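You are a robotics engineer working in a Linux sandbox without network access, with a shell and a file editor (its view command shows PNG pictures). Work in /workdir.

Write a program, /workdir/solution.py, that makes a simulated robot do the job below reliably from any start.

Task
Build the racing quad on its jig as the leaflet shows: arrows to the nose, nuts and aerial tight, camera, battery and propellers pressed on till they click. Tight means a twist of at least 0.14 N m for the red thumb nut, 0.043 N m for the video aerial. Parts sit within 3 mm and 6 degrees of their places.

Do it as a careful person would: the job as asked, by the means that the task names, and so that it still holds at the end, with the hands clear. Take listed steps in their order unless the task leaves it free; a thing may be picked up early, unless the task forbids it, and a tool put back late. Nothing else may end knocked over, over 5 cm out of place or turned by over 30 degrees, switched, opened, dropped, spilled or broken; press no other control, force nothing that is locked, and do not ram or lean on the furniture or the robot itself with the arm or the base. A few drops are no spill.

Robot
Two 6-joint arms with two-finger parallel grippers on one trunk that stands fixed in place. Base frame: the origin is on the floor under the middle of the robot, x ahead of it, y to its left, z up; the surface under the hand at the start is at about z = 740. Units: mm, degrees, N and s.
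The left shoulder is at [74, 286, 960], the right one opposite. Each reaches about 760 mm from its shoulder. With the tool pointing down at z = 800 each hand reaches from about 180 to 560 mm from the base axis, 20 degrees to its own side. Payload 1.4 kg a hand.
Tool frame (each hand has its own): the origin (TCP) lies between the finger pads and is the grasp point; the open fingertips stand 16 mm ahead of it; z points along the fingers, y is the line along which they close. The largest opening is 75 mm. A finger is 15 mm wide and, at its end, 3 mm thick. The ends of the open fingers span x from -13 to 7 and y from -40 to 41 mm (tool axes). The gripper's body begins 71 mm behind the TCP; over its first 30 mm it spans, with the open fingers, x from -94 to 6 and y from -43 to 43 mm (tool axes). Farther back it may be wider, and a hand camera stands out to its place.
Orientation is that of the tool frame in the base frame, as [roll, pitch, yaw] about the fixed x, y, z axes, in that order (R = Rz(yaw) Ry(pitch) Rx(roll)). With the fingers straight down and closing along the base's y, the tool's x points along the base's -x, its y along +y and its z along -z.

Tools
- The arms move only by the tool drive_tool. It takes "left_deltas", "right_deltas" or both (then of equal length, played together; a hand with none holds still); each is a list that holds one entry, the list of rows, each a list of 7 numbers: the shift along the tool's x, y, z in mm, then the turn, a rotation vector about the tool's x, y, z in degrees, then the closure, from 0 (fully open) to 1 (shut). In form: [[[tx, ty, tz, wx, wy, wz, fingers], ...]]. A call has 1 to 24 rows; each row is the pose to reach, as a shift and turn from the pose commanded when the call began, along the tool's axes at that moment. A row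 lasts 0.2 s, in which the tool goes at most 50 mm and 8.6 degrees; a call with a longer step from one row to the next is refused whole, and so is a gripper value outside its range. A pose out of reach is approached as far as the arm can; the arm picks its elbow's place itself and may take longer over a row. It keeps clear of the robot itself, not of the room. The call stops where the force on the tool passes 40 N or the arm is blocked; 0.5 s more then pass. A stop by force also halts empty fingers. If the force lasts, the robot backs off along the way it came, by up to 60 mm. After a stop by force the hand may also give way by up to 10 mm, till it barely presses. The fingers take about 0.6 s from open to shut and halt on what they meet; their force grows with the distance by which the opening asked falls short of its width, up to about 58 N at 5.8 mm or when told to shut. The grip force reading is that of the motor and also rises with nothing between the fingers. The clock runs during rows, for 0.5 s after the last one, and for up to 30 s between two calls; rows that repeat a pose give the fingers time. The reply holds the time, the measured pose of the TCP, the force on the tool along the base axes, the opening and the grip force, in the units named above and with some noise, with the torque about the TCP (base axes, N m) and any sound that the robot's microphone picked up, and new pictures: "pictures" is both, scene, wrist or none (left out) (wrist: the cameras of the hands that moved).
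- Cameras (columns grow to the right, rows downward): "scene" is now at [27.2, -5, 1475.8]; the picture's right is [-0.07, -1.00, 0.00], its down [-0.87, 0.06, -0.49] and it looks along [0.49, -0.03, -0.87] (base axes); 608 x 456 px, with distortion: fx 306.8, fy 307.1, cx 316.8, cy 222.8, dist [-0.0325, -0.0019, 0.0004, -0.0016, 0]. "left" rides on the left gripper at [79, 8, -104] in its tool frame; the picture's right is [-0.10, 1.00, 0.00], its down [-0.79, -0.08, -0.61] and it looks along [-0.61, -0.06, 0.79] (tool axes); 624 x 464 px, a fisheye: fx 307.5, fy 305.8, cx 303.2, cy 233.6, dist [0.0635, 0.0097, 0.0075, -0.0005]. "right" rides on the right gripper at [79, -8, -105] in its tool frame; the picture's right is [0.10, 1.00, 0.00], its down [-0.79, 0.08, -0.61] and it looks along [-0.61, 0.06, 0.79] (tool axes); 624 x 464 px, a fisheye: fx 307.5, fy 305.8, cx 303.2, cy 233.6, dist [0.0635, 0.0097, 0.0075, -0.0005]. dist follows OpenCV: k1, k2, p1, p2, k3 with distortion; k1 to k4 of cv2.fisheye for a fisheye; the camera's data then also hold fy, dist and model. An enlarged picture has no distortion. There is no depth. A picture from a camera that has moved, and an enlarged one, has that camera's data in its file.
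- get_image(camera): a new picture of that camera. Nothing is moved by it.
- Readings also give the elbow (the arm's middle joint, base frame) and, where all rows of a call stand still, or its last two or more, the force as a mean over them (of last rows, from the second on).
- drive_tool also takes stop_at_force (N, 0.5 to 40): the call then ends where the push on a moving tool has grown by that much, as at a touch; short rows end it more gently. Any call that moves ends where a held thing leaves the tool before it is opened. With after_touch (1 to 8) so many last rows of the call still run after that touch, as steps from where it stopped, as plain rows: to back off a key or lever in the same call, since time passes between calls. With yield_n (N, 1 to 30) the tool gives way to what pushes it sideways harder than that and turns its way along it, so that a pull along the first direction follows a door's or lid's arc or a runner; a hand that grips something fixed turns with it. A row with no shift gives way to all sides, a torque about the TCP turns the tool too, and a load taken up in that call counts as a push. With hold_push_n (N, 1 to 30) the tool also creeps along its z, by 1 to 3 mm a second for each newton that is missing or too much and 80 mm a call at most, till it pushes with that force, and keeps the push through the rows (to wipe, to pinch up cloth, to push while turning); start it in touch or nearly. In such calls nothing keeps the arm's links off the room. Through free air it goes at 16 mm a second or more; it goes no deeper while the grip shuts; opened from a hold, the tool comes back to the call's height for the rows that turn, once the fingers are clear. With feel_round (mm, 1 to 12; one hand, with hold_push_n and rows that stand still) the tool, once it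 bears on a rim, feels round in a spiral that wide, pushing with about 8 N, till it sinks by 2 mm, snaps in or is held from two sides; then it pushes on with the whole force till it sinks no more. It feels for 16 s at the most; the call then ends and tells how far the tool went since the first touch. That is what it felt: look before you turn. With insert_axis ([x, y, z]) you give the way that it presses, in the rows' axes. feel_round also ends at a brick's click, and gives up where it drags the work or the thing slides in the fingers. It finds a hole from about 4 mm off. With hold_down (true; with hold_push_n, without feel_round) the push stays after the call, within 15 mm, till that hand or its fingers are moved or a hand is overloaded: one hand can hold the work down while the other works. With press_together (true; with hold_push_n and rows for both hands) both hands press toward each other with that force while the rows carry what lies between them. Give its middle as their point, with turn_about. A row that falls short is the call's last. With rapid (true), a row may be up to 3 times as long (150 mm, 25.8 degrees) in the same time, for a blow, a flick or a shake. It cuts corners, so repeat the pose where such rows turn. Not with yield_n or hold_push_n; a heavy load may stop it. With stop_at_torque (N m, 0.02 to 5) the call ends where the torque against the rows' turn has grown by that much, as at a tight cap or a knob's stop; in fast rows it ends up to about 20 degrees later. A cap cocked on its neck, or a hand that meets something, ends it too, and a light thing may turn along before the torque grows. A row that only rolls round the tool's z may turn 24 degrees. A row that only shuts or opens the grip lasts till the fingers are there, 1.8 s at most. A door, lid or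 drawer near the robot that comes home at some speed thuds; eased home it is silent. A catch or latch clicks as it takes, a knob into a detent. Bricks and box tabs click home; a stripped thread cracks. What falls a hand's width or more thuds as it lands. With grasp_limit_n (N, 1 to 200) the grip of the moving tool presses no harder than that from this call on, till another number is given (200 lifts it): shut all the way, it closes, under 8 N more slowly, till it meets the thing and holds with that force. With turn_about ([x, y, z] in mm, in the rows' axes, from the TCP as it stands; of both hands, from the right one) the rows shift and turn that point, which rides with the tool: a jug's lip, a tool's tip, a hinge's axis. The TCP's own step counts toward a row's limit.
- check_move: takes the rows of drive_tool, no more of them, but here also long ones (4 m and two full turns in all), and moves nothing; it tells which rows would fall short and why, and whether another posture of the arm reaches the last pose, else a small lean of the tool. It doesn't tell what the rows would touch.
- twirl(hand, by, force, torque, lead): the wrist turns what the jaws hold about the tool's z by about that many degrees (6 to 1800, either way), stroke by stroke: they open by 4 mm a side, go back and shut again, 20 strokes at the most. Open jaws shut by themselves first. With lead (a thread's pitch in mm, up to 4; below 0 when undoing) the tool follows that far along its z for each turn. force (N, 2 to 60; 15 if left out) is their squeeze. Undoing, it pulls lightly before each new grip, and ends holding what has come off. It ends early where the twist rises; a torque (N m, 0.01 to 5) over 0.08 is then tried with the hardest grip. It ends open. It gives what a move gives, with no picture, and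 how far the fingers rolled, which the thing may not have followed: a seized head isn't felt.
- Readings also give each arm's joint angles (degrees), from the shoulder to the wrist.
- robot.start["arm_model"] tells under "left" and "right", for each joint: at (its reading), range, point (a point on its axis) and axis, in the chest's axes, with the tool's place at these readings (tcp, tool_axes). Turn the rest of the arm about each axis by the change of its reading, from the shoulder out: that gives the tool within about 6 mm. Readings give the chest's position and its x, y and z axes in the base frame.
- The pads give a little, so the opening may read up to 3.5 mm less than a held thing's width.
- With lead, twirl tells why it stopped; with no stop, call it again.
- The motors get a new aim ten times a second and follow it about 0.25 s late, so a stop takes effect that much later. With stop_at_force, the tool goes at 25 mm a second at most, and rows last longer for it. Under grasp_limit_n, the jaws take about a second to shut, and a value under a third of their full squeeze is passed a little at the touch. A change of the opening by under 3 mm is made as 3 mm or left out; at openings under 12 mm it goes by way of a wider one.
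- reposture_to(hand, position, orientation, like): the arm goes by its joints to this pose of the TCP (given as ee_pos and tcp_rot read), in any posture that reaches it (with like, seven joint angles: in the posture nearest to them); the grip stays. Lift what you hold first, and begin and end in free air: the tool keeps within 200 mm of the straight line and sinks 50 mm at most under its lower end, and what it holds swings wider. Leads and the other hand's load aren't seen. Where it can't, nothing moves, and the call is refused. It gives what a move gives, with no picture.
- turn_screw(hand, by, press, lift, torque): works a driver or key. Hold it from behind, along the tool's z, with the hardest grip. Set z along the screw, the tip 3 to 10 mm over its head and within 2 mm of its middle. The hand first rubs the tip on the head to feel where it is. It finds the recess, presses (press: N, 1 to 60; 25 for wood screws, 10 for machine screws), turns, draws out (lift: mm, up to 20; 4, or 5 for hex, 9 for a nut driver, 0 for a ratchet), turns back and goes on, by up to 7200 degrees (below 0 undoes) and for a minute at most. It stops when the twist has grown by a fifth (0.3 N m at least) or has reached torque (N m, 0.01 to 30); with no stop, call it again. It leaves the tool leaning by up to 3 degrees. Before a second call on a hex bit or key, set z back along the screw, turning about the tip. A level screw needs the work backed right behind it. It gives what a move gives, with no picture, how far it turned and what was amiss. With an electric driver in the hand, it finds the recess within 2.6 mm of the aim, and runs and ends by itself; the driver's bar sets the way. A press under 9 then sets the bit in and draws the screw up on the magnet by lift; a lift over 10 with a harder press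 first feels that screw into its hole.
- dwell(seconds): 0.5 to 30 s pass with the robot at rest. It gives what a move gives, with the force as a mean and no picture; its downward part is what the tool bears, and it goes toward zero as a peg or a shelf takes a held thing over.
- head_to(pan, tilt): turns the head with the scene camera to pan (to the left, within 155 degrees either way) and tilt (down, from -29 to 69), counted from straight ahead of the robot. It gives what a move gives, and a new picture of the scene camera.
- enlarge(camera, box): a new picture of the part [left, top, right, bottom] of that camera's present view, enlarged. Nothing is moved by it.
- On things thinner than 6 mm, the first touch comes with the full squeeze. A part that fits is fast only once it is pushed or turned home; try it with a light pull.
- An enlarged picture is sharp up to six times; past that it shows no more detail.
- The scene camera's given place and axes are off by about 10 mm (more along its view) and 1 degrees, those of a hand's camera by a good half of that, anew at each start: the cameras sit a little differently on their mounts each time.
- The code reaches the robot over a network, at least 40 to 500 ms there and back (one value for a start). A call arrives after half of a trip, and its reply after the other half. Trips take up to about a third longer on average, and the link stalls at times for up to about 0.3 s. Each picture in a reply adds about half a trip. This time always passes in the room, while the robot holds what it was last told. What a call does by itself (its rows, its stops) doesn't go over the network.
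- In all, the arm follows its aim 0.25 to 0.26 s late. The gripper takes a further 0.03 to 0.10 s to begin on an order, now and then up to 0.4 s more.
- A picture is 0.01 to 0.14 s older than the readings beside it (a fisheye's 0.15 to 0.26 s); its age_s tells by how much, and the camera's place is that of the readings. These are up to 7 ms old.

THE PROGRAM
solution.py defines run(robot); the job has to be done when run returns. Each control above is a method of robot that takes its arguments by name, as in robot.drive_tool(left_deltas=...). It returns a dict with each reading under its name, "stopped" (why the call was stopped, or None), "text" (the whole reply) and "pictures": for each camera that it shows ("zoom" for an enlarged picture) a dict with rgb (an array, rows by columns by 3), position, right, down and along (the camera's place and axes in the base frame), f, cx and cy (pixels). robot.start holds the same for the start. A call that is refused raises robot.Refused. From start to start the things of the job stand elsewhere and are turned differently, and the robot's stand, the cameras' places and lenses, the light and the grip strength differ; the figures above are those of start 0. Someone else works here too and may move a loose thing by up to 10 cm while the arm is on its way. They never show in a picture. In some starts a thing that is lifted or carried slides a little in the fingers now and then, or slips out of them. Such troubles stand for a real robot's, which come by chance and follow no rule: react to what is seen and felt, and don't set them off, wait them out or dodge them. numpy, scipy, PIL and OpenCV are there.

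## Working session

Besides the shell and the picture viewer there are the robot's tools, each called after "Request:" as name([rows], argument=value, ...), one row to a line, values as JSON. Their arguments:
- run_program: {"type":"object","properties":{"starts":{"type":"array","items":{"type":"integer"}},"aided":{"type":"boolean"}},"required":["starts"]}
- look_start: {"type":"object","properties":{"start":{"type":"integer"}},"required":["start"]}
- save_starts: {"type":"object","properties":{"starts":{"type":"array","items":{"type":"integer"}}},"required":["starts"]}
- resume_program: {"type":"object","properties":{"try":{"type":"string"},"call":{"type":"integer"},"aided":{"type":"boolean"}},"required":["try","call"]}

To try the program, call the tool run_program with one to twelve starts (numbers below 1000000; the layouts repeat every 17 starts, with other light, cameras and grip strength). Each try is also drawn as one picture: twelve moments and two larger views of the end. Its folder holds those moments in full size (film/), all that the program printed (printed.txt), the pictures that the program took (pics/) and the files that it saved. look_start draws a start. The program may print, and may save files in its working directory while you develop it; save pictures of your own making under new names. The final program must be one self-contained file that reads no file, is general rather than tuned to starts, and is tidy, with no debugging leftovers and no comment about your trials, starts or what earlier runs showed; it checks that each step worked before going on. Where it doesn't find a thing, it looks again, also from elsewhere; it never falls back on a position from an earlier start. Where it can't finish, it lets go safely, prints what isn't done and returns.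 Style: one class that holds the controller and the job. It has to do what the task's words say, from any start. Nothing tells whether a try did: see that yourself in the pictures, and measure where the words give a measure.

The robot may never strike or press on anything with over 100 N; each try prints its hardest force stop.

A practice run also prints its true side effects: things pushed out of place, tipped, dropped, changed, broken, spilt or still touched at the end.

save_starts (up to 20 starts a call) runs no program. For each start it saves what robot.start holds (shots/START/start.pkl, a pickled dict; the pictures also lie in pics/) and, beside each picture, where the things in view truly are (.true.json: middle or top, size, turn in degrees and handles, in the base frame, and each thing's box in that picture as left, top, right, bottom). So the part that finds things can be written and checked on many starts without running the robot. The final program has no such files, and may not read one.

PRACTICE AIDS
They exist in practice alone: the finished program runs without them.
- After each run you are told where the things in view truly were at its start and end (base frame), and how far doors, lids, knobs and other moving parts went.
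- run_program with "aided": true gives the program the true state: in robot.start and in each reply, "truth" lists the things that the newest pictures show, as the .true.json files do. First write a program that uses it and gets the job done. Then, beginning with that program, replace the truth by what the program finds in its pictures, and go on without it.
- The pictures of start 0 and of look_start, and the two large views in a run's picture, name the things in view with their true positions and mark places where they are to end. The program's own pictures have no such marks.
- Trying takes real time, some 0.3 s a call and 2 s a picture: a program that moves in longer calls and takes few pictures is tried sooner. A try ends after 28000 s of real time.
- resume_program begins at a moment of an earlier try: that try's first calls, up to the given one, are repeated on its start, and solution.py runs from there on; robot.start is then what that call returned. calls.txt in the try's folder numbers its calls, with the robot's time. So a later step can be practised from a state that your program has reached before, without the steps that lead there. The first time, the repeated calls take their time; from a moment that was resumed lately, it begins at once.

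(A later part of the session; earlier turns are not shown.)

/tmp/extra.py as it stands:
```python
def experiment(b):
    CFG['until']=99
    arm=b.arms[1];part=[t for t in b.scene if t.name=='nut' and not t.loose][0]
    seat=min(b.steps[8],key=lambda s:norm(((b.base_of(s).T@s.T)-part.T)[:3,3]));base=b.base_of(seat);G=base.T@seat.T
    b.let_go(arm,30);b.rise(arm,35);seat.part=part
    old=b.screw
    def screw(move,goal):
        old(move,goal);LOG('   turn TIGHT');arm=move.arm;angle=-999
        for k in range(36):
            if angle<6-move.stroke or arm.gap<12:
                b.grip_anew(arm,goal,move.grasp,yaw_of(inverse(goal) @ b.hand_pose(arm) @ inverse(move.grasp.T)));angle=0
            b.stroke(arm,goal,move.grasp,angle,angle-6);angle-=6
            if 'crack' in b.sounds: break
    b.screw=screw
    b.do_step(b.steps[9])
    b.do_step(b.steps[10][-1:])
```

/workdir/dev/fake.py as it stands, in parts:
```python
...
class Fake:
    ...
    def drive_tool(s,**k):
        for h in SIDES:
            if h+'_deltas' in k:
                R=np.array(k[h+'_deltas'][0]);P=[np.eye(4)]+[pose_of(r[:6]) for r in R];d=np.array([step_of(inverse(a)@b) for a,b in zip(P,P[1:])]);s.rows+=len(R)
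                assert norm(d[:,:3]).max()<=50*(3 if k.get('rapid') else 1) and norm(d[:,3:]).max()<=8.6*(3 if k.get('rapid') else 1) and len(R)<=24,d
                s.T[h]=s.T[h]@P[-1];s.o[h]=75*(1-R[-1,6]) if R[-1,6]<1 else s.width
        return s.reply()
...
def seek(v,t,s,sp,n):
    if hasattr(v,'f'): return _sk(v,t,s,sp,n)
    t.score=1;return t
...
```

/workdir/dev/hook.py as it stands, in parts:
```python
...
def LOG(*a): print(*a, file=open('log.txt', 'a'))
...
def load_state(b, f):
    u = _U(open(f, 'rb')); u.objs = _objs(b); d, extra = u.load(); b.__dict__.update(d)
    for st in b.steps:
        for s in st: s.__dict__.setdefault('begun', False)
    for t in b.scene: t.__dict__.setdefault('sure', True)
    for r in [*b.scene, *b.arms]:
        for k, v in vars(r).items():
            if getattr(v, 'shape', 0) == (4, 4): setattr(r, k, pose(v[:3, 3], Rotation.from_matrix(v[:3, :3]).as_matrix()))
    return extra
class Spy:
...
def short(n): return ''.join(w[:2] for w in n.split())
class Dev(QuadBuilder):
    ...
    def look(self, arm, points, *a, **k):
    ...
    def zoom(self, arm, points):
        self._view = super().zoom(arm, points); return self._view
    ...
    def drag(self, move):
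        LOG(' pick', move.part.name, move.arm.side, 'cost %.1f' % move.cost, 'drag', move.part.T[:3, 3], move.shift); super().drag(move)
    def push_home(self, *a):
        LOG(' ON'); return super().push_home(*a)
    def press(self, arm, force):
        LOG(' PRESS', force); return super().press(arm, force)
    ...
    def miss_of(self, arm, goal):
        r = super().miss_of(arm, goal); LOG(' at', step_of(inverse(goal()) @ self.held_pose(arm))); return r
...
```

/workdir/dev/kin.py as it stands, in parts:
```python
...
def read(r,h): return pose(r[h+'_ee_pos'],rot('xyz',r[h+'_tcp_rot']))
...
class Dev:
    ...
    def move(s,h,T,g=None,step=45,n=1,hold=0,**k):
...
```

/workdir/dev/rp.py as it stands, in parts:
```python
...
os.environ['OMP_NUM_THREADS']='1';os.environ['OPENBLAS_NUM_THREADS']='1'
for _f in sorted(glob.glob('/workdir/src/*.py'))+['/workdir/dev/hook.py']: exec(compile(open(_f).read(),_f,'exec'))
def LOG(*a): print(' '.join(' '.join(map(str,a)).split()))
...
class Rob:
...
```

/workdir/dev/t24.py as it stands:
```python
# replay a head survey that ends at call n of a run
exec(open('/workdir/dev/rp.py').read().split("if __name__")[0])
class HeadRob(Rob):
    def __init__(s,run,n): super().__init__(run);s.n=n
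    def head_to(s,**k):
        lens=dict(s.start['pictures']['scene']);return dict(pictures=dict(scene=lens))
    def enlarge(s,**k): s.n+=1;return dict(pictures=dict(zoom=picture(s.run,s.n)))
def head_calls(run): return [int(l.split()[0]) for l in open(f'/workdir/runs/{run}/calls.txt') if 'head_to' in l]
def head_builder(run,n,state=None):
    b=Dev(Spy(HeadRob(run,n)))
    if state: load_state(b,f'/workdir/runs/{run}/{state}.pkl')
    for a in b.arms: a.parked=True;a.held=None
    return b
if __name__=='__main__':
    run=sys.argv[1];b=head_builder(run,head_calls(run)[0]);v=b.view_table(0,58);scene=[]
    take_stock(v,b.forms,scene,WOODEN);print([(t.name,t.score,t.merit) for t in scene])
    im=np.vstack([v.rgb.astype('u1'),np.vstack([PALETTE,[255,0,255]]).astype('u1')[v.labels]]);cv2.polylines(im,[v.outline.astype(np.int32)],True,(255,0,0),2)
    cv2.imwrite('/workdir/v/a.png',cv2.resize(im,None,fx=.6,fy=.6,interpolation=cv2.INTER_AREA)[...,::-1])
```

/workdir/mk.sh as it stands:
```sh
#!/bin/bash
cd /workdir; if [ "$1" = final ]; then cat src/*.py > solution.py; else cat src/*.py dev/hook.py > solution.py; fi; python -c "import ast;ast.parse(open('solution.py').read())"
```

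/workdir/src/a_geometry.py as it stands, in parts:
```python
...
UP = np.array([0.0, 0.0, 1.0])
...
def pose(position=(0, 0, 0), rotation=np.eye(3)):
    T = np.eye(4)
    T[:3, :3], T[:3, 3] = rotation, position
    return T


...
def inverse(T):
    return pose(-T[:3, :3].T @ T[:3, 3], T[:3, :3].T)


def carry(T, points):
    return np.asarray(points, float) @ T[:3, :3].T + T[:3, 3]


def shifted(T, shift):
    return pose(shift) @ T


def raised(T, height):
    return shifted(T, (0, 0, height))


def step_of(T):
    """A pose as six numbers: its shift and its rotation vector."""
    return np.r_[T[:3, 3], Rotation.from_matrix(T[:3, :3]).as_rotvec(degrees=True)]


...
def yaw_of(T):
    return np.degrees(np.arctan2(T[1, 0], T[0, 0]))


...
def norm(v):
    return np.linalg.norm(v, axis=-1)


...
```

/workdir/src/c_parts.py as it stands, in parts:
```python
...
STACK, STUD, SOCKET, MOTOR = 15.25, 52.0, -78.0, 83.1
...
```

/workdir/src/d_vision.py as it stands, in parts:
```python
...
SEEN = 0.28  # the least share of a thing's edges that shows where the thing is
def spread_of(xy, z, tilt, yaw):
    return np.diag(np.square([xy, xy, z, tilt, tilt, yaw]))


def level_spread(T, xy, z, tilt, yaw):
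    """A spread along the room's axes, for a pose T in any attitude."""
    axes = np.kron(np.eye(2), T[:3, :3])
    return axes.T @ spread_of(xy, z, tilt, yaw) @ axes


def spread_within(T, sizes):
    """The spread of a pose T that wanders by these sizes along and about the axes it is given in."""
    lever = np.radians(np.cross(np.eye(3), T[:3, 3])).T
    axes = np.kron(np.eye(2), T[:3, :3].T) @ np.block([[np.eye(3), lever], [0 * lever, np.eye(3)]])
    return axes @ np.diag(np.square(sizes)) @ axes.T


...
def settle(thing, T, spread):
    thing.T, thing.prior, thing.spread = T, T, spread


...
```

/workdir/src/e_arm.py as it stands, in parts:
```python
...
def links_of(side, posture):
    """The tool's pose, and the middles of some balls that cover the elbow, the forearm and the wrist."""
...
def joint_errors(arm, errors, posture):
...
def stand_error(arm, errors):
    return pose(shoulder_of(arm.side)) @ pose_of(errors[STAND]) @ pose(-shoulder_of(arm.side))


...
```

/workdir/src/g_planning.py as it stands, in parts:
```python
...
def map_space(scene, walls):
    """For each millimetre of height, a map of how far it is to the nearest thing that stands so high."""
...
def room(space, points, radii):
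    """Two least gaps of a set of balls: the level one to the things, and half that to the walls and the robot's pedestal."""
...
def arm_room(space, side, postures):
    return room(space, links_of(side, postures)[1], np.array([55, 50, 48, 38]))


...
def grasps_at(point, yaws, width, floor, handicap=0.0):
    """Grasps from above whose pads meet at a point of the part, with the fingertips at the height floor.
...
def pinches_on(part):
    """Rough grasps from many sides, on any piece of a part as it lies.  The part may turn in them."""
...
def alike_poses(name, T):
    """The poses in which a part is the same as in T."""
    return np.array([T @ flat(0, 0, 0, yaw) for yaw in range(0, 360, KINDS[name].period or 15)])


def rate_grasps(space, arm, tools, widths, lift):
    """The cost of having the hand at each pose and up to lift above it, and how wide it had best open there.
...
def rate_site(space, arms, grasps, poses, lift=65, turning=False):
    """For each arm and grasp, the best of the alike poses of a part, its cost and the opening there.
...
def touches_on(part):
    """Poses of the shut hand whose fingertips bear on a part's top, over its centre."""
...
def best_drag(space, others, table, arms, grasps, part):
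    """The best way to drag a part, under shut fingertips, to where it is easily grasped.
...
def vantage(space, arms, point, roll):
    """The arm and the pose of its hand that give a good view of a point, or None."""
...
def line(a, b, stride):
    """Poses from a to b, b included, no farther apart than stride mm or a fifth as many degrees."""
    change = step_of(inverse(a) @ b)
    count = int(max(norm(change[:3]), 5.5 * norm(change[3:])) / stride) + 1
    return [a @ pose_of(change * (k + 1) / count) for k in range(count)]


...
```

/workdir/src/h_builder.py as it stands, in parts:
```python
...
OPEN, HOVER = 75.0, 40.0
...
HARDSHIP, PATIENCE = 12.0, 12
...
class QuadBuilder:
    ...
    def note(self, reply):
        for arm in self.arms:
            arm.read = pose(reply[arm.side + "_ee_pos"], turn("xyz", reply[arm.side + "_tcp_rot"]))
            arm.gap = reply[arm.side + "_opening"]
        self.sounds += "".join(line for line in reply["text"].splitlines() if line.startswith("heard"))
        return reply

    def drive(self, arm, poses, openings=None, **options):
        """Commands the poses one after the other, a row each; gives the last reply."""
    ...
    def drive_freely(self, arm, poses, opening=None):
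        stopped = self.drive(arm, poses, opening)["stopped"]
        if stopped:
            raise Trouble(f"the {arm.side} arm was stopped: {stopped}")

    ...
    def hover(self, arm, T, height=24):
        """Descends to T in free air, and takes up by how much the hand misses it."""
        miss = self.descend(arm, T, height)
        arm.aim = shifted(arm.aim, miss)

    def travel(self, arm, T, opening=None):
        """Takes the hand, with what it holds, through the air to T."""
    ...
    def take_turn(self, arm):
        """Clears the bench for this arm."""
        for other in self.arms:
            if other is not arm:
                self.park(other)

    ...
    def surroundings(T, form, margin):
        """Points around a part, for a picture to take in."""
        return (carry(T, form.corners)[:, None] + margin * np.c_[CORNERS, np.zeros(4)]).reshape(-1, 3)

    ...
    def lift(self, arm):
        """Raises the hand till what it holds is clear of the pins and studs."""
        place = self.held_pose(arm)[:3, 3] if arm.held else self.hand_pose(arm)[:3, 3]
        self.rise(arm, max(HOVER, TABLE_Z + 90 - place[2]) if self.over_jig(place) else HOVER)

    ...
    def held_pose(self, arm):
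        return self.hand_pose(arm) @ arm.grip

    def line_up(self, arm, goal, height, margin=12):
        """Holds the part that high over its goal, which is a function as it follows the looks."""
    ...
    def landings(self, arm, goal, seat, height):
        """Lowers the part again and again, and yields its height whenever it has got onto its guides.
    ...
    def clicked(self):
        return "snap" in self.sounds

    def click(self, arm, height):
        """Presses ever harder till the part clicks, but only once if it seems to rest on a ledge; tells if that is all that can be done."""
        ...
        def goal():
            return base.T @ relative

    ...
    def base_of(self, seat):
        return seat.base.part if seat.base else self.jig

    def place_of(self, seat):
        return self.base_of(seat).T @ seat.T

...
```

```bash
cd /workdir; ./ed <<'E'
sub('h_','''    def drive(self, arm, poses, openings=None, **options):
        """Commands the poses one after the other, a row each; gives the last reply."""
        openings = np.broadcast_to(arm.opening if openings is None else openings, len(poses))
        arm.parked = False
        for k in range(0, len(poses), 24):
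            rows = [[*step_of(inverse(arm.aim) @ T).tolist(), float(np.clip(1 - opening / OPEN, 0, 1))]
                    for T, opening in zip(poses[k:k + 24], openings[k:])]
            reply = self.note(self.robot.drive_tool(**{arm.side + "_deltas": [rows]}, **options))
            arm.aim, arm.opening = (arm.read if reply["stopped"] else poses[k + len(rows) - 1]), openings[k + len(rows) - 1]
''','''    def drive(self, arm, poses, opening=None, **options):
        """Commands the poses one after the other, a row each if that is allowed; gives the last reply."""
        poses = [T for a, b in zip([arm.aim, *poses], poses) for T in line(a, b, 140 if "rapid" in options else 47)]
        arm.opening, arm.parked = arm.opening if opening is None else opening, False
        for k in range(0, len(poses), 24):
            rows = [[*step_of(inverse(arm.aim) @ T).tolist(), float(np.clip(1 - arm.opening / OPEN, 0, 1))] for T in poses[k:k + 24]]
            reply = self.note(self.robot.drive_tool(**{arm.side + "_deltas": [rows]}, **options))
            arm.aim = arm.read if reply["stopped"] else poses[k + len(rows) - 1]
''',
'reply = self.drive(arm, line(arm.aim, rows[0], 40) + rows[1:] + rows[-1:], **options)','reply = self.drive(arm, rows + rows[-1:], **options)',
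'self.drive(arm, [raised(arm.aim, 14), *line(raised(arm.aim, 14), rows[0], 110), *rows], rapid=True)','self.drive(arm, [raised(arm.aim, 14), rows[0], *rows], rapid=True)',
'self.walls = [(middle, normal, np.inf) for','self.walls = [(middle - WALL_MARGIN * normal, normal, np.inf) for',
'HARDSHIP, PATIENCE = 12.0, 12','HARDSHIP, PATIENCE = 12.0, 20\nWALL_MARGIN = 15.0  # the table\'s outline tells only roughly where the walls stand',
'(SEEN if part.sure else 0.7)','(SEEN if part.sure else 0.55)',
'''        settle(part, place, level_spread(place, 2, 0.15, 0.15, 3))
''','''        settle(part, place, level_spread(place, 2, 0.15, 0.15, 3))
        part.sure = True
''',
'''        for _ in range(4):
            self.hover(arm, raised(goal() @ inverse(arm.grip), height))''','''        for tolerance in (3, 3, 4, 6):
            self.hover(arm, raised(goal() @ inverse(arm.grip), height))''',
'''            if norm(miss[:3]) < 3 and norm(miss[3:]) < 2:
                return view.placed and part.score > 0.15''','''            if norm(miss[:3]) < tolerance and norm(miss[3:]) < tolerance - 1:
                return view.placed and (part.score > 0.15 or part.sought < FEW)''',
'''        slid = seek(view, part, others, spread_within(arm.first_grip, (2.5, 0.4, 2.5, 1, 6, 1)), 3 if found.score > 0.6 else 12)
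        if slid.score > max(found.score + 0.06, SEEN):''','''        sliding = spread_within(arm.first_grip, (2.5, 0.4, 2.5, 1, 6, 1)) + spread_of(0, 0, 0, 8 * ("propeller" in part.name))
        slid = seek(view, part, others, sliding, 3 if found.score > 0.6 else 12)
        if slid.score > max(found.score + 0.06, SEEN) and slid.sought >= FEW:''',
'''        self.lift(arm)
        if not self.line_up(arm, goal, seat.entry + 7):''','''        self.lift(arm)
        self.fit_held(arm, self.zoom(arm, self.surroundings(self.held_pose(arm), arm.held.form, 15)), self.scene)
        if not self.line_up(arm, goal, seat.entry + 7):''',
'''            for height in self.landings(arm, goal, seat, height):
                height = self.push_home(arm, goal, seat, height)
                if seat.fastening != "click" or self.click(arm, height):
                    break
''','''            for height in self.landings(arm, goal, seat, height):
                if seat.swings:
                    settle(base, self.place_of(seat.base), base.spread)
                height = self.push_home(arm, goal, seat, height)
                if seat.fastening != "click" or self.click(arm, height):
                    break
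            if seat.swings and self.clicked():
                self.straighten(arm, seat)
''',
'''    def put(self, move):''','''    def find_motor(self, seat):
        """Looks how the motor arm under a seat has swung on its pins; gives that change of its pose."""
        base = self.base_of(seat)
        before = base.T
        for roll in (0, 60, -60):
            arm, tool = vantage(map_space(self.scene, self.walls), self.arms, self.place_of(seat)[:3, 3], roll)
            if arm:
                self.take_turn(arm)
                self.travel(arm, tool, OPEN)
                view = self.look(arm, self.surroundings(base.T, base.form, 40))
                found = seek(view, base, self.scene, spread_of(0.3, 0.3, 0.3, 3), 10)
                if view.placed and found.score > 0.5 and found.seen > 2 * FEW:
                    settle(base, found.T, base.spread)
                    break
        return base.T @ inverse(before)

    def straighten(self, arm, seat):
        """Swings a motor arm, by the propeller on it, to the middle of its play.  A dying sway overcomes the joints' friction."""
        across = self.place_of(seat.base)[:3, 1]
        for _ in range(3):
            miss = self.miss_of(arm, lambda: self.place_of(seat.base) @ seat.T) @ across
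            if abs(miss) < 1:
                break
            rest = pose(arm.read[:3, 3] - miss * across - UP / 2, arm.aim[:3, :3])
            self.drive_freely(arm, [shifted(rest, sway * across) for sway in np.linspace(6, 0, 13) * (-1) ** np.arange(13)])

    def put(self, move):''',
'''            return self.drag(move)
        try:''','''            return self.drag(move)
        if move.final and move.seat.swings:
            move.goal = self.find_motor(move.seat) @ move.goal
        try:''')
sub('d_','SEEN = 0.28  # the least share of a thing\'s edges that shows where the thing is','SEEN = 0.28  # the least share of a thing\'s edges that shows where the thing is\nFEW = 40  # with fewer edge samples in view, a thing is as good as hidden')
sub('g_s','fastening=fastening, lean=lean, part=None, begun=False)','fastening=fastening, lean=lean,\n                  swings=base is not None and base.name.endswith("arm"), part=None, begun=False)')
sub('g_p','''def arm_room(space, side, postures):
    return room(space, links_of(side, postures)[1], np.array([55, 50, 48, 38]))''','''def arm_room(space, arm, postures):
    balls = links_of(arm.side, postures + joint_errors(arm, arm.errors, postures))[1]
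    return room(space, carry(stand_error(arm, arm.errors), balls), np.array([55, 50, 48, 40]))''',
'arm_room(space, arm.side, postures).min((0, 1))','arm_room(space, arm, postures).min((0, 1))',
'arm_room(space, arm.side, postures) + 4','arm_room(space, arm, postures) + 4',
'(-15, 15), 14, 2, 1) + grasps_at((0, 0, 6), (-28, 28), 14, 2, 3)','(-15, 15), 14, 2, 3) + grasps_at((0, 0, 6), (-28, 28), 14, 2, 5)')
E
python - <<'E'
import re
p='/workdir/dev/hook.py';s=open(p).read()
s=s.replace("for s in st: s.__dict__.setdefault('begun', False)","for s in st: s.__dict__.setdefault('begun', False); s.swings = 'propeller' in s.name")
s=s.replace("    def press(self, arm, force):","""    def find_motor(self, seat):
        r = super().find_motor(seat); LOG(' MOTOR', step_of(inverse(self.place_of(seat.base)) @ self.base_of(seat).T), 'change %.1f' % yaw_of(r)); return r
    def straighten(self, arm, seat):
        LOG(' STRAIGHTEN'); super().straighten(arm, seat)
    def fit_held(self, arm, view, others):
        first = arm.first_grip; super().fit_held(arm, view, others)
        if others is self.scene: LOG('   HELD', '%.2f' % arm.held.score, arm.held.sought, step_of(inverse(first) @ arm.grip), 'SLID' * (arm.first_grip is not first)); self.__dict__.pop('_view', None)
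    def press(self, arm, force):""")
open(p,'w').write(s)
E
./mk.sh; sed -n 1,200p dev/fake.py | head -60
```

```text
# dry run: survey from a recorded log, then an ideal robot with blank looks
exec(open('/workdir/solution.py').read())
class Fake:
    class Refused(Exception): pass
    def __init__(s,n):
        s.L=pickle.load(open(f'/workdir/runs/009_start{n}/log.pkl','rb'));s.start=s.L[0];s.k=3
        s.T={h:pose(s.start[h+'_ee_pos'],turn('xyz',s.start[h+'_tcp_rot'])) for h in SIDES};s.o={h:75 for h in SIDES};s.rows=0
    def reply(s):
        r=dict(stopped=None,text='heard: snap')
        for h in SIDES: r.update({h+'_ee_pos':s.T[h][:3,3]+(0,0,3),h+'_tcp_rot':Rotation.from_matrix(s.T[h][:3,:3]).as_euler('xyz',degrees=True),h+'_opening':s.o[h],h+'_wrist_force':np.zeros(3),h+'_grasp_force':0,h+'_ft_torque':[0,0,0]})
        return r
    def drive_tool(s,**k):
        for h in SIDES:
            if h+'_deltas' in k:
                R=np.array(k[h+'_deltas'][0]);P=[np.eye(4)]+[pose_of(r[:6]) for r in R];d=np.array([step_of(inverse(a)@b) for a,b in zip(P,P[1:])]);s.rows+=len(R)
                assert norm(d[:,:3]).max()<=50*(3 if k.get('rapid') else 1) and norm(d[:,3:]).max()<=8.6*(3 if k.get('rapid') else 1) and len(R)<=24,d
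                s.T[h]=s.T[h]@P[-1];s.o[h]=75*(1-R[-1,6]) if R[-1,6]<1 else s.width
        return s.reply()
    def head_to(s,**k): return s.L[2]
    def enlarge(s,camera,box):
        if camera=='scene': s.k+=1;return s.L[min(s.k-1,len(s.L)-3)]
        return s.L[-2 if camera=='left' else -1]
class Dry(Dev):
    def look(self,arm,points,*a,**k):
        for t in self.scene:t.score=1
        return Record(placed=True)
    def take(self,move,*a,**k): self.robot.r.width=move.grasp.width;super().take(move,*a,**k)
    def stroke(self,*a,**k): return super().stroke(*a,**k)[0],(np.random.rand()>.7)*3
    def survey(self,*a,**k):
        self.robot.r.k=3
        if not self.scene: super().survey(*a,**k)
_bt=best_twin;_sk=seek
def best_twin(v,*a): return _bt(v,*a) if hasattr(v,'f') else False
def seek(v,t,s,sp,n):
    if hasattr(v,'f'): return _sk(v,t,s,sp,n)
    t.score=1;return t
os.chdir('/tmp');open('log.txt','w');CFG['until']=99
for n in map(int,sys.argv[1:]):
    f=Fake(n);b=Dry(Spy(f));t0=time.time()
    try:b.run()
    except Trouble as e: print(e)
    except SystemExit: pass
    print(n,'calls',b.robot.n,'rows',f.rows,time.time()-t0)
```

```bash
cd /workdir; sed -i 's/^    def take(self,move,\*a,\*\*k): self.robot.r.width/    def fit_held(self,*a): pass\n    def zoom(self,*a): return super().zoom(*a) if not self.moves else None\n&/' dev/fake.py; (time python dev/fake.py 4) 2>&1 | tail -5; grep -E "TROUBLE|MOTOR|STRAI" /tmp/log.txt | head; ls runs/*/state1.pkl | tr '\n' ' '; cat dev/t25.py | head -20; ls -d runs/009*
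```

```text
4 calls 359 rows 3584 61.13359761238098

real	1m1.785s
user	1m10.536s
sys	0m1.712s
 MOTOR [0. 0. 0. 0. 0. 0.] change -0.0
 STRAIGHTEN
 MOTOR [0. 0. 0. 0. 0. 0.] change -0.0
 STRAIGHTEN
 MOTOR [ 0. -0.  0.  0.  0.  0.] change -0.0
 STRAIGHTEN
 MOTOR [0. 0. 0. 0. 0. 0.] change -0.0
 STRAIGHTEN
runs/010_start0/state1.pkl runs/010_start4/state1.pkl runs/010_start7/state1.pkl runs/013_start0/state1.pkl runs/013_start12/state1.pkl runs/013_start4/state1.pkl runs/013_start7/state1.pkl runs/015_start0/state1.pkl runs/015_start12/state1.pkl runs/015_start4/state1.pkl runs/015_start7/state1.pkl runs/019_start0/state1.pkl runs/019_start12/state1.pkl runs/019_start4/state1.pkl runs/019_start7/state1.pkl runs/028_start20/state1.pkl runs/028_start21/state1.pkl runs/028_start22/state1.pkl runs/028_start23/state1.pkl runs/033_start24/state1.pkl runs/033_start25/state1.pkl runs/033_start26/state1.pkl runs/033_start27/state1.pkl runs/034_start17/state1.pkl runs/034_start18/state1.pkl runs/034_start28/state1.pkl runs/034_start29/state1.pkl # first survey on all recorded starts
exec(open('/workdir/dev/t24.py').read().split("if __name__=='__main__':\n    run")[0])
class OldRob:
    Refused=KeyError
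    def __init__(s,n): s.L=pickle.load(open(f'/workdir/runs/009_start{n}/log.pkl','rb'));s.start=s.L[0];s.k=2
    def head_to(s,**k): return s.L[2]
    def enlarge(s,**k): s.k+=1;return s.L[min(s.k,len(s.L)-3)]
def first(name):
    if name.isdigit():
        b=Dev(Spy(OldRob(name)))
        for a in b.arms: a.parked=True
    else: b=head_builder(name,head_calls(name)[0])
    return b
if __name__=='__main__':
  LOG=lambda *a:0;DEBUG=1
  for name in sys.argv[1:]:
    b=first(name);t0=time.time()
    vt=b.view_table
    def keep(*a): b.V=vt(*a);return b.V
    b.view_table=keep
runs/009_start0
runs/009_start1
runs/009_start10
runs/009_start11
runs/009_start12
runs/009_start13
runs/009_start14
runs/009_start15
runs/009_start2
runs/009_start3
runs/009_start4
runs/009_start5
runs/009_start6
runs/009_start7
runs/009_start8
runs/009_start9
```

```bash
cd /workdir; sed -i "s#^os.chdir('/tmp');open('log.txt','w')#os.makedirs('/tmp/d'+sys.argv[1],exist_ok=True);os.chdir('/tmp/d'+sys.argv[1]);open('log.txt','w')#" dev/fake.py; export OMP_NUM_THREADS=1 OPENBLAS_NUM_THREADS=1; (seq 0 15 | timeout 560 xargs -P2 -I{} python dev/fake.py {}) 2>&1 | cut -c1-200
```

```text
Traceback (most recent call last):
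  File "/workdir/dev/fake.py", line 42, in <module>
    try:b.run()
        ~~~~~^^
  File "<string>", line 2336, in run
  File "<string>", line 2308, in do_step
  File "<string>", line 2450, in prepare
  File "<string>", line 2297, in prepare
  File "<string>", line 1878, in search
  File "<string>", line 2444, in spot
  File "<string>", line 1861, in spot
  File "<string>", line 847, in table_tone
AttributeError: 'types.SimpleNamespace' object has no attribute 'tones'
The quad is built.
0 calls 481 rows 4278 61.08347296714783
Looking again: no way was found to move the camera.
Looking again: no way was found to move the camera.
Looking again: no way was found to move the camera.
Looking again: no way was found to move the camera.
Looking again: no way was found to move the camera.
Looking again: no way was found to move the camera.
Looking again: no way was found to move the camera.
Looking again: no way was found to move the camera.
Looking again: no way was found to move the camera.
Looking again: no way was found to move the camera.
Looking again: no way was found to move the camera.
Looking again: no way was found to move the camera.
Looking again: no way was found to move the camera.
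Looking again: no way was found to move the camera.
Looking again: no way was found to move the camera.
Looking again: no way was found to move the camera.
Looking again: no way was found to move the camera.
Looking again: no way was found to move the camera.
Looking again: no way was found to move the camera.
Looking again: no way was found to move the camera.
Looking again: no way was found to move the camera.
Looking again: no way was found to move the camera.
Looking again: no way was found to move the camera.
Looking again: no way was found to move the camera.
Stopped: no way was found to move the camera. Not done: camera, sleeve, sleeve, top plate, nut, nut, aerial, green propeller, purple propeller, green propeller, purple propeller, battery
2 calls 120 rows 1087 62.728718757629395
The quad is built.
3 calls 369 rows 3506 60.97760558128357
The quad is built.
4 calls 364 rows 3604 61.01070785522461
Traceback (most recent call last):
  File "/workdir/dev/fake.py", line 42, in <module>
    try:b.run()
        ~~~~~^^
  File "<string>", line 2336, in run
  File "<string>", line 2308, in do_step
  File "<string>", line 2450, in prepare
  File "<string>", line 2297, in prepare
  File "<string>", line 1878, in search
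  File "<string>", line 2444, in spot
  File "<string>", line 1861, in spot
  File "<string>", line 847, in table_tone
AttributeError: 'types.SimpleNamespace' object has no attribute 'tones'
The quad is built.
6 calls 338 rows 3338 49.82815432548523
Traceback (most recent call last):
  File "/workdir/dev/fake.py", line 42, in <module>
    try:b.run()
        ~~~~~^^
  File "<string>", line 2336, in run
  File "<string>", line 2308, in do_step
  File "<string>", line 2450, in prepare
  File "<string>", line 2297, in prepare
  File "<string>", line 1878, in search
  File "<string>", line 2444, in spot
  File "<string>", line 1861, in spot
  File "<string>", line 847, in table_tone
AttributeError: 'types.SimpleNamespace' object has no attribute 'tones'
Traceback (most recent call last):
  File "/workdir/dev/fake.py", line 42, in <module>
    try:b.run()
        ~~~~~^^
  File "<string>", line 2336, in run
  File "<string>", line 2308, in do_step
  File "<string>", line 2450, in prepare
  File "<string>", line 2297, in prepare
  File "<string>", line 1878, in search
  File "<string>", line 2444, in spot
  File "<string>", line 1861, in spot
  File "<string>", line 847, in table_tone
AttributeError: 'types.SimpleNamespace' object has no attribute 'tones'
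Traceback (most recent call last):
  File "/workdir/dev/fake.py", line 42, in <module>
    try:b.run()
        ~~~~~^^
  File "<string>", line 2336, in run
  File "<string>", line 2308, in do_step
  File "<string>", line 2450, in prepare
  File "<string>", line 2297, in prepare
  File "<string>", line 1878, in search
  File "<string>", line 2444, in spot
  File "<string>", line 1861, in spot
  File "<string>", line 847, in table_tone
AttributeError: 'types.SimpleNamespace' object has no attribute 'tones'
Traceback (most recent call last):
  File "/workdir/dev/fake.py", line 42, in <module>
    try:b.run()
        ~~~~~^^
  File "<string>", line 2336, in run
  File "<string>", line 2308, in do_step
  File "<string>", line 2450, in prepare
  File "<string>", line 2297, in prepare
  File "<string>", line 1878, in search
  File "<string>", line 2444, in spot
  File "<string>", line 1861, in spot
  File "<string>", line 847, in table_tone
AttributeError: 'types.SimpleNamespace' object has no attribute 'tones'
The quad is built.
11 calls 371 rows 3546 62.00563454627991
The quad is built.
12 calls 359 rows 3384 52.18740773200989
Traceback (most recent call last):
  File "/workdir/dev/fake.py", line 42, in <module>
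    try:b.run()
        ~~~~~^^
  File "<string>", line 2336, in run
  File "<string>", line 2310, in do_step
  File "<string>", line 2416, in do_move
  File "<string>", line 2257, in do_move
  File "<string>", line 2423, in drag
  File "<string>", line 1943, in drag
  File "<string>", line 1896, in approach
  File "<string>", line 1660, in travel
  File "<string>", line 1616, in follow
  File "<string>", line 1604, in drive_freely
  File "<string>", line 1586, in drive
  File "<string>", line 2374, in f
  File "/workdir/dev/fake.py", line 17, in drive_tool
    s.T[h]=s.T[h]@P[-1];s.o[h]=75*(1-R[-1,6]) if R[-1,6]<1 else s.width
                                                                ^^^^^^^
AttributeError: 'Fake' object has no attribute 'width'
Traceback (most recent call last):
  File "/workdir/dev/fake.py", line 42, in <module>
    try:b.run()
        ~~~~~^^
  File "<string>", line 2336, in run
  File "<string>", line 2308, in do_step
  File "<string>", line 2450, in prepare
  File "<string>", line 2297, in prepare
  File "<string>", line 1878, in search
  File "<string>", line 2444, in spot
  File "<string>", line 1861, in spot
  File "<string>", line 847, in table_tone
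AttributeError: 'types.SimpleNamespace' object has no attribute 'tones'
Traceback (most recent call last):
  File "/workdir/dev/fake.py", line 42, in <module>
    try:b.run()
        ~~~~~^^
  File "<string>", line 2336, in run
  File "<string>", line 2308, in do_step
  File "<string>", line 2450, in prepare
  File "<string>", line 2297, in prepare
  File "<string>", line 1878, in search
  File "<string>", line 2444, in spot
  File "<string>", line 1861, in spot
  File "<string>", line 847, in table_tone
AttributeError: 'types.SimpleNamespace' object has no attribute 'tones'
```

```bash
cd /workdir; python - <<'E'
p='dev/fake.py';s=open(p).read()
s=s.replace("    def fit_held(self,*a): pass\n","""    def fit_held(self,*a): pass
    def forget(self,part): pass
    def drag(self,move): self.robot.r.width=0;super().drag(move);settle(move.part,shifted(move.part.T,move.shift),move.part.spread)
    def do_move(self,seats):
        try: super().do_move(seats)
        except Trouble as e: print('STUCK',e);raise SystemExit
""")
open(p,'w').write(s)
E
cat dev/t37.py; grep -h "pick" /tmp/d2/log.txt | tail -2; ls /tmp/d2/state*| tail -30 | tr '\n' ' '; grep "FOUND" /tmp/d2/log.txt
```

```text
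exec(open('/workdir/dev/rp.py').read().split('if __name__')[0])
run,k,name=sys.argv[1:4]
b=Dev(Spy(Rob(run)));load_state(b,f'/workdir/runs/{run}/state{k}.pkl')
space=map_space(b.scene,b.walls)
for part in [t for t in b.scene if t.loose and t.name==name]:
    others=map_space([t for t in b.scene if t is not part],b.walls)
    print(part.T,'\ntable',b.table[:,:2].round().tolist(),'walls',[(m.round(),n.round(2)) for m,n,_ in b.walls])
    print('grasps',np.isfinite(rate_site(space,b.arms,b.grasps[name],alike_poses(name,part.T)).costs).sum(1))
    T=touches_on(part);print('touch',[np.sort(rate_grasps(space,a,raised(T,3.5),np.zeros(len(T)),65)[0])[:3] for a in b.arms])
    g=pinches_on(part);print('pinch',len(g),g and np.isfinite(rate_site(space,b.arms,g,part.T[None]).costs).sum(1))
    print('foot',footprint(part.form,part.T)[0],room(others,footprint(part.form,part.T),0))
    print('drag',best_drag(space,others,b.table,b.arms,b.grasps[name],part).cost)
 pick blue board right cost 12.6 final w 36.4 at [ 7. -0. 17.] pitch 46 46 open 52.4 52.4 stroke 0.0 from [522. -92. 740.] to [450. 107. 782.]
 pick yellow board left cost 0.2 final w 50.2 at [-1.  1. 18.] pitch 0 0 open 66.2 66.2 stroke 0.0 from [299.  49. 740.] to [450. 107. 794.]
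/tmp/d2/state11.pkl /tmp/d2/state12.pkl /tmp/d2/state13.pkl /tmp/d2/state14.pkl /tmp/d2/state15.pkl /tmp/d2/state16.pkl /tmp/d2/state17.pkl /tmp/d2/state18.pkl /tmp/d2/state19.pkl /tmp/d2/state2.pkl /tmp/d2/state20.pkl /tmp/d2/state21.pkl /tmp/d2/state22.pkl /tmp/d2/state23.pkl /tmp/d2/state24.pkl /tmp/d2/state25.pkl /tmp/d2/state26.pkl /tmp/d2/state27.pkl /tmp/d2/state28.pkl /tmp/d2/state29.pkl /tmp/d2/state3.pkl /tmp/d2/state30.pkl /tmp/d2/state31.pkl /tmp/d2/state32.pkl /tmp/d2/state4.pkl /tmp/d2/state5.pkl /tmp/d2/state6.pkl /tmp/d2/state7.pkl /tmp/d2/state8.pkl /tmp/d2/state9.pkl FOUND 12 ca[514 513 750]t90 s0.81 m1.62 n 23 7s
```

```bash
cd /workdir; cat > dev/t43.py <<'E'
exec(open('/workdir/dev/rp.py').read().split('if __name__')[0])
d,k,name=sys.argv[1:4]
b=Dev(Spy(Rob('034_start17')));load_state(b,f'{d}/state{k}.pkl')
W=list(b.walls)
for back in (0,5,10,15):
  b.walls=[(m+back*n*(h>1e3),n,h) for m,n,h in W]
  space=map_space(b.scene,b.walls)
  for part in [t for t in b.scene if t.loose and t.name==name]:
    others=map_space([t for t in b.scene if t is not part],b.walls)
    mid=carry(part.T,part.form.middle)
    if not back: print(part.T,'wall dist',[round((m-mid)@n) for m,n,h in W],[(short(t.name),round(norm(carry(t.T,t.form.middle)-mid))) for t in b.scene if norm(carry(t.T,t.form.middle)-mid)<130])
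    print(back,'grasps',np.sort(rate_site(space,b.arms,b.grasps[name],alike_poses(name,part.T)).costs,None)[:5],end=' ')
    T=touches_on(part);print('touch',np.sort([rate_grasps(space,a,raised(T,3.5),np.zeros(len(T)),65)[0] for a in b.arms],None)[:3],end=' ')
    g=pinches_on(part);print('pinch',len(g),g and np.sort(rate_site(space,b.arms,g,part.T[None]).costs,None)[:3],end=' ')
    print('drag',best_drag(space,others,b.table,b.arms,b.grasps[name],part).cost)
E
export OMP_NUM_THREADS=1 OPENBLAS_NUM_THREADS=1; (for n in 1 5 7 8 9 10 13 14 15; do echo $n; done | xargs -P2 -I{} python dev/fake.py {} > v/dry.txt 2>&1 &) ; python dev/t43.py /tmp/d2 12 camera
```

```text
[[  0.1   0.   -1.  526.6]
 [ -1.    0.   -0.1 518.9]
 [  0.    1.    0.  749.6]
 [  0.    0.    0.    1. ]] wall dist [3, 580, 81] [('grpr', 77), ('ca', 0)]
0 grasps [inf inf inf inf inf] touch [inf inf inf] pinch 3888 [inf inf inf] drag inf
5 grasps [inf inf inf inf inf] touch [inf inf inf] pinch 3888 [inf inf inf] drag inf
10 grasps [inf inf inf inf inf] touch [4.8 5.  5.2] pinch 3888 [inf inf inf] drag 27.54006877921067
15 grasps [inf inf inf inf inf] touch [1.  1.2 1.4] pinch 3888 [inf inf inf] drag 19.082188424581503
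```

```bash
cd /workdir; pkill -f xargs; pkill -f fake.py; ./ed <<'E'
sub('h_','(middle - WALL_MARGIN * normal, normal, np.inf)','(middle, normal, np.inf)',"\nWALL_MARGIN = 15.0  # the table's outline tells only roughly where the walls stand",'')
sub('g_p','np.array([55, 50, 48, 40])','np.array([55, 50, 52, 55])')
E
export OMP_NUM_THREADS=1 OPENBLAS_NUM_THREADS=1; rm -rf /tmp/d[0-9]*; (seq 0 15 | timeout 575 xargs -P2 -I{} python dev/fake.py {}) 2>&1 | grep -v "is built" | cut -c1-200 | tail -30
```

```text
        ~~~~~^^
  File "<string>", line 2335, in run
  File "<string>", line 2307, in do_step
  File "<string>", line 2449, in prepare
  File "<string>", line 2296, in prepare
  File "<string>", line 1877, in search
  File "<string>", line 2443, in spot
  File "<string>", line 1860, in spot
  File "<string>", line 847, in table_tone
AttributeError: 'types.SimpleNamespace' object has no attribute 'tones'
7 calls 415 rows 4052 58.723743200302124
9 calls 391 rows 3731 56.68272304534912
10 calls 419 rows 3986 68.01547288894653
11 calls 419 rows 3906 50.46044373512268
12 calls 400 rows 3652 43.33070468902588
Traceback (most recent call last):
  File "/workdir/dev/fake.py", line 47, in <module>
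    try:b.run()
        ~~~~~^^
  File "<string>", line 2335, in run
  File "<string>", line 2307, in do_step
  File "<string>", line 2449, in prepare
  File "<string>", line 2296, in prepare
  File "<string>", line 1877, in search
  File "<string>", line 2443, in spot
  File "<string>", line 1860, in spot
  File "<string>", line 847, in table_tone
AttributeError: 'types.SimpleNamespace' object has no attribute 'tones'
14 calls 376 rows 3708 56.21225666999817
15 calls 369 rows 3635 56.627503871917725
```

```bash
cd /workdir; for n in $(seq 0 15); do echo "$n: $(grep -c ' pick' /tmp/d$n/log.txt) picks; $(grep FOUND /tmp/d$n/log.txt | head -1 | cut -c1-150)"; grep -E " pick|TROUBLE" /tmp/d$n/log.txt | awk '{for(i=1;i<=NF;i++) if($i=="cost") c=$(i+1); if(c>30 || /drag|ROUGH|TROUBLE/) print}' | sed -E 's/ open .* stroke//; s/ w [0-9.]+ at \[[^]]*\]//; s/ +/ /g' | cut -c1-120; done
```

```text
0: 23 picks; FOUND 12 ca[356  68 750]t90 s0.87 m1.69 n 23 7s
 pick camera right cost 34.5 stop pitch 0 0 0.0 from [351. 55. 750.] to [299. -4. 750.]
1: 27 picks; FOUND 12 bopl[ 509 -351  779]t5 s0.67 m1.42 ca[587 332 750]t90 s0.88 m1.67 n 23 7s
 pick red board right cost 5.0 drag [ 586.3 -366.8 740. ] [-70. 0. 0.]
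 pick camera left cost 42.9 stop pitch 30 30 0.0 from [577. 322. 750.] to [338. 93. 750.]
 pick green propeller left cost 32.6 stop pitch -22 -22 0.0 from [545. 415. 740.] to [347. -9. 740.]
2: 23 picks; FOUND 12 ca[514 513 750]t90 s0.81 m1.62 n 23 5s
 pick camera left cost 19.1 drag [526.6 518.9 749.6] [-12.2 -68.9 0. ]
 pick camera left cost 32.2 stop pitch 47 -43 0.0 from [514. 450. 750.] to [287. 133. 740.]
3: 24 picks; FOUND 12 ca[519 326 750]t90 s0.86 m1.67 n 23 5s
 pick camera left cost 35.4 stop pitch -15 -15 0.0 from [505. 327. 750.] to [304. -87. 750.]
4: 24 picks; FOUND 12  n 23 6s
5: 23 picks; FOUND 12 bopl[ 348 -330  776]t13 s0.76 m1.51 ca[518 397 750]t90 s0.95 m1.67 n 23 6s
 pick camera left cost 66.0 stop pitch 30 30 0.0 from [505. 401. 750.] to [302. -43. 750.]
 pick camera left cost 49.1 stop pitch 0 0 0.0 from [302. -43. 750.] to [297. -53. 750.]
 pick camera right cost 34.1 stop pitch -39 51 0.0 from [297. -53. 750.] to [277. 79. 740.]
6: 20 picks; FOUND 12 bopl[ 285 -173  783]t8 s0.86 m1.66 n 23 6s
7: 23 picks; FOUND 12 ca[392  99 750]t90 s0.84 m1.62 n 23 8s
 pick camera left cost 34.6 stop pitch 0 0 0.0 from [406. 101. 750.] to [291. 111. 750.]
 pick green propeller left cost 4.7 drag [504.1 377.5 740. ] [-98.7 -35.9 0. ]
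8: 6 picks; FOUND 12 ca[ 597 -133  750]t90 s0.35 m0.77 n 19 4s
9: 25 picks; FOUND 12  n 23 7s
 pick green arm left cost 4.0 drag [220.6 209.7 740. ] [32.2 27. 0. ]
 pick yellow board right cost 2.1 drag [201.9 -85.1 740. ] [42. 0. 0.]
 pick purple propeller left cost 1.5 drag [352.4 361. 740. ] [-32.2 27. 0. ]
10: 27 picks; FOUND 12 bopl[374  37 775]t3 s0.88 m1.66 ca[574 328 750]t90 s0.87 m1.60 n 23 7s
 pick camera left cost 38.5 stop pitch 15 15 0.0 from [569. 315. 750.] to [351. -59. 750.]
11: 23 picks; FOUND 12 ca[528 497 750]t90 s0.89 m1.68 n 23 6s
 pick camera left cost 56.0 stop pitch 30 30 0.0 from [542. 492. 750.] to [279. 83. 750.]
 pick camera left cost 38.8 stop pitch 0 0 0.0 from [279. 83. 750.] to [297. 69. 750.]
12: 21 picks; FOUND 14  n 23 6s
13: 23 picks; FOUND 12 bopl[ 436 -392  779]t7 s0.70 m1.46 ca[571 278 750]t90 s0.88 m1.64 n 22 5s
 pick bottom plate right cost 7.2 drag [ 437.8 -390.7 750.5] [21. 36.4 0. ]
 pick bottom plate right cost 7.2 drag [ 458.8 -354.3 750.5] [-32.2 -27. 0. ]
 pick bottom plate right cost 6.6 drag [ 426.6 -381.3 750.5] [-21. -36.4 0. ]
 pick bottom plate right cost 4.3 drag [ 405.6 -417.7 750.5] [-32.2 27. 0. ]
 pick bottom plate right cost 5.4 drag [ 373.4 -390.7 750.5] [-32.2 -27. 0. ]
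 pick bottom plate right cost 6.4 drag [ 341.2 -417.7 750.5] [ 7.3 -41.4 0. ]
 pick red board right cost 5.3 drag [ 592.3 -359.9 740. ] [-53.6 45. 0. ]
 pick camera left cost 35.9 stop pitch 15 15 0.0 from [560. 270. 750.] to [ 322. -102. 750.]
14: 26 picks; FOUND 12 bopl[ 347 -447  776]t6 s0.68 m1.40 ca[559 220 750]t90 s0.85 m1.61 n 23 6s
 pick nut right cost 3.1 drag [ 523.8 -492.6 740. ] [-21. 36.4 0. ]
15: 26 picks; FOUND 12 ca[529 423 750]t90 s0.89 m1.62 n 23 6s
 pick camera left cost 43.8 stop pitch 15 15 0.0 from [517. 429. 750.] to [294. 43. 750.]
 pick green propeller left cost 5.9 drag [584.6 475.3 740. ] [-53.6 -45. 0. ]
```

```bash
cd /workdir; cat dev/cfg.json; wc -c dev/extra.py; ./mk.sh; python -c "import ast;ast.parse(open('solution.py').read())"; df -h /workdir | tail -1
```

```text
{}
0 dev/extra.py
/dev/vda        252G  7.9G   74G  10% /
```

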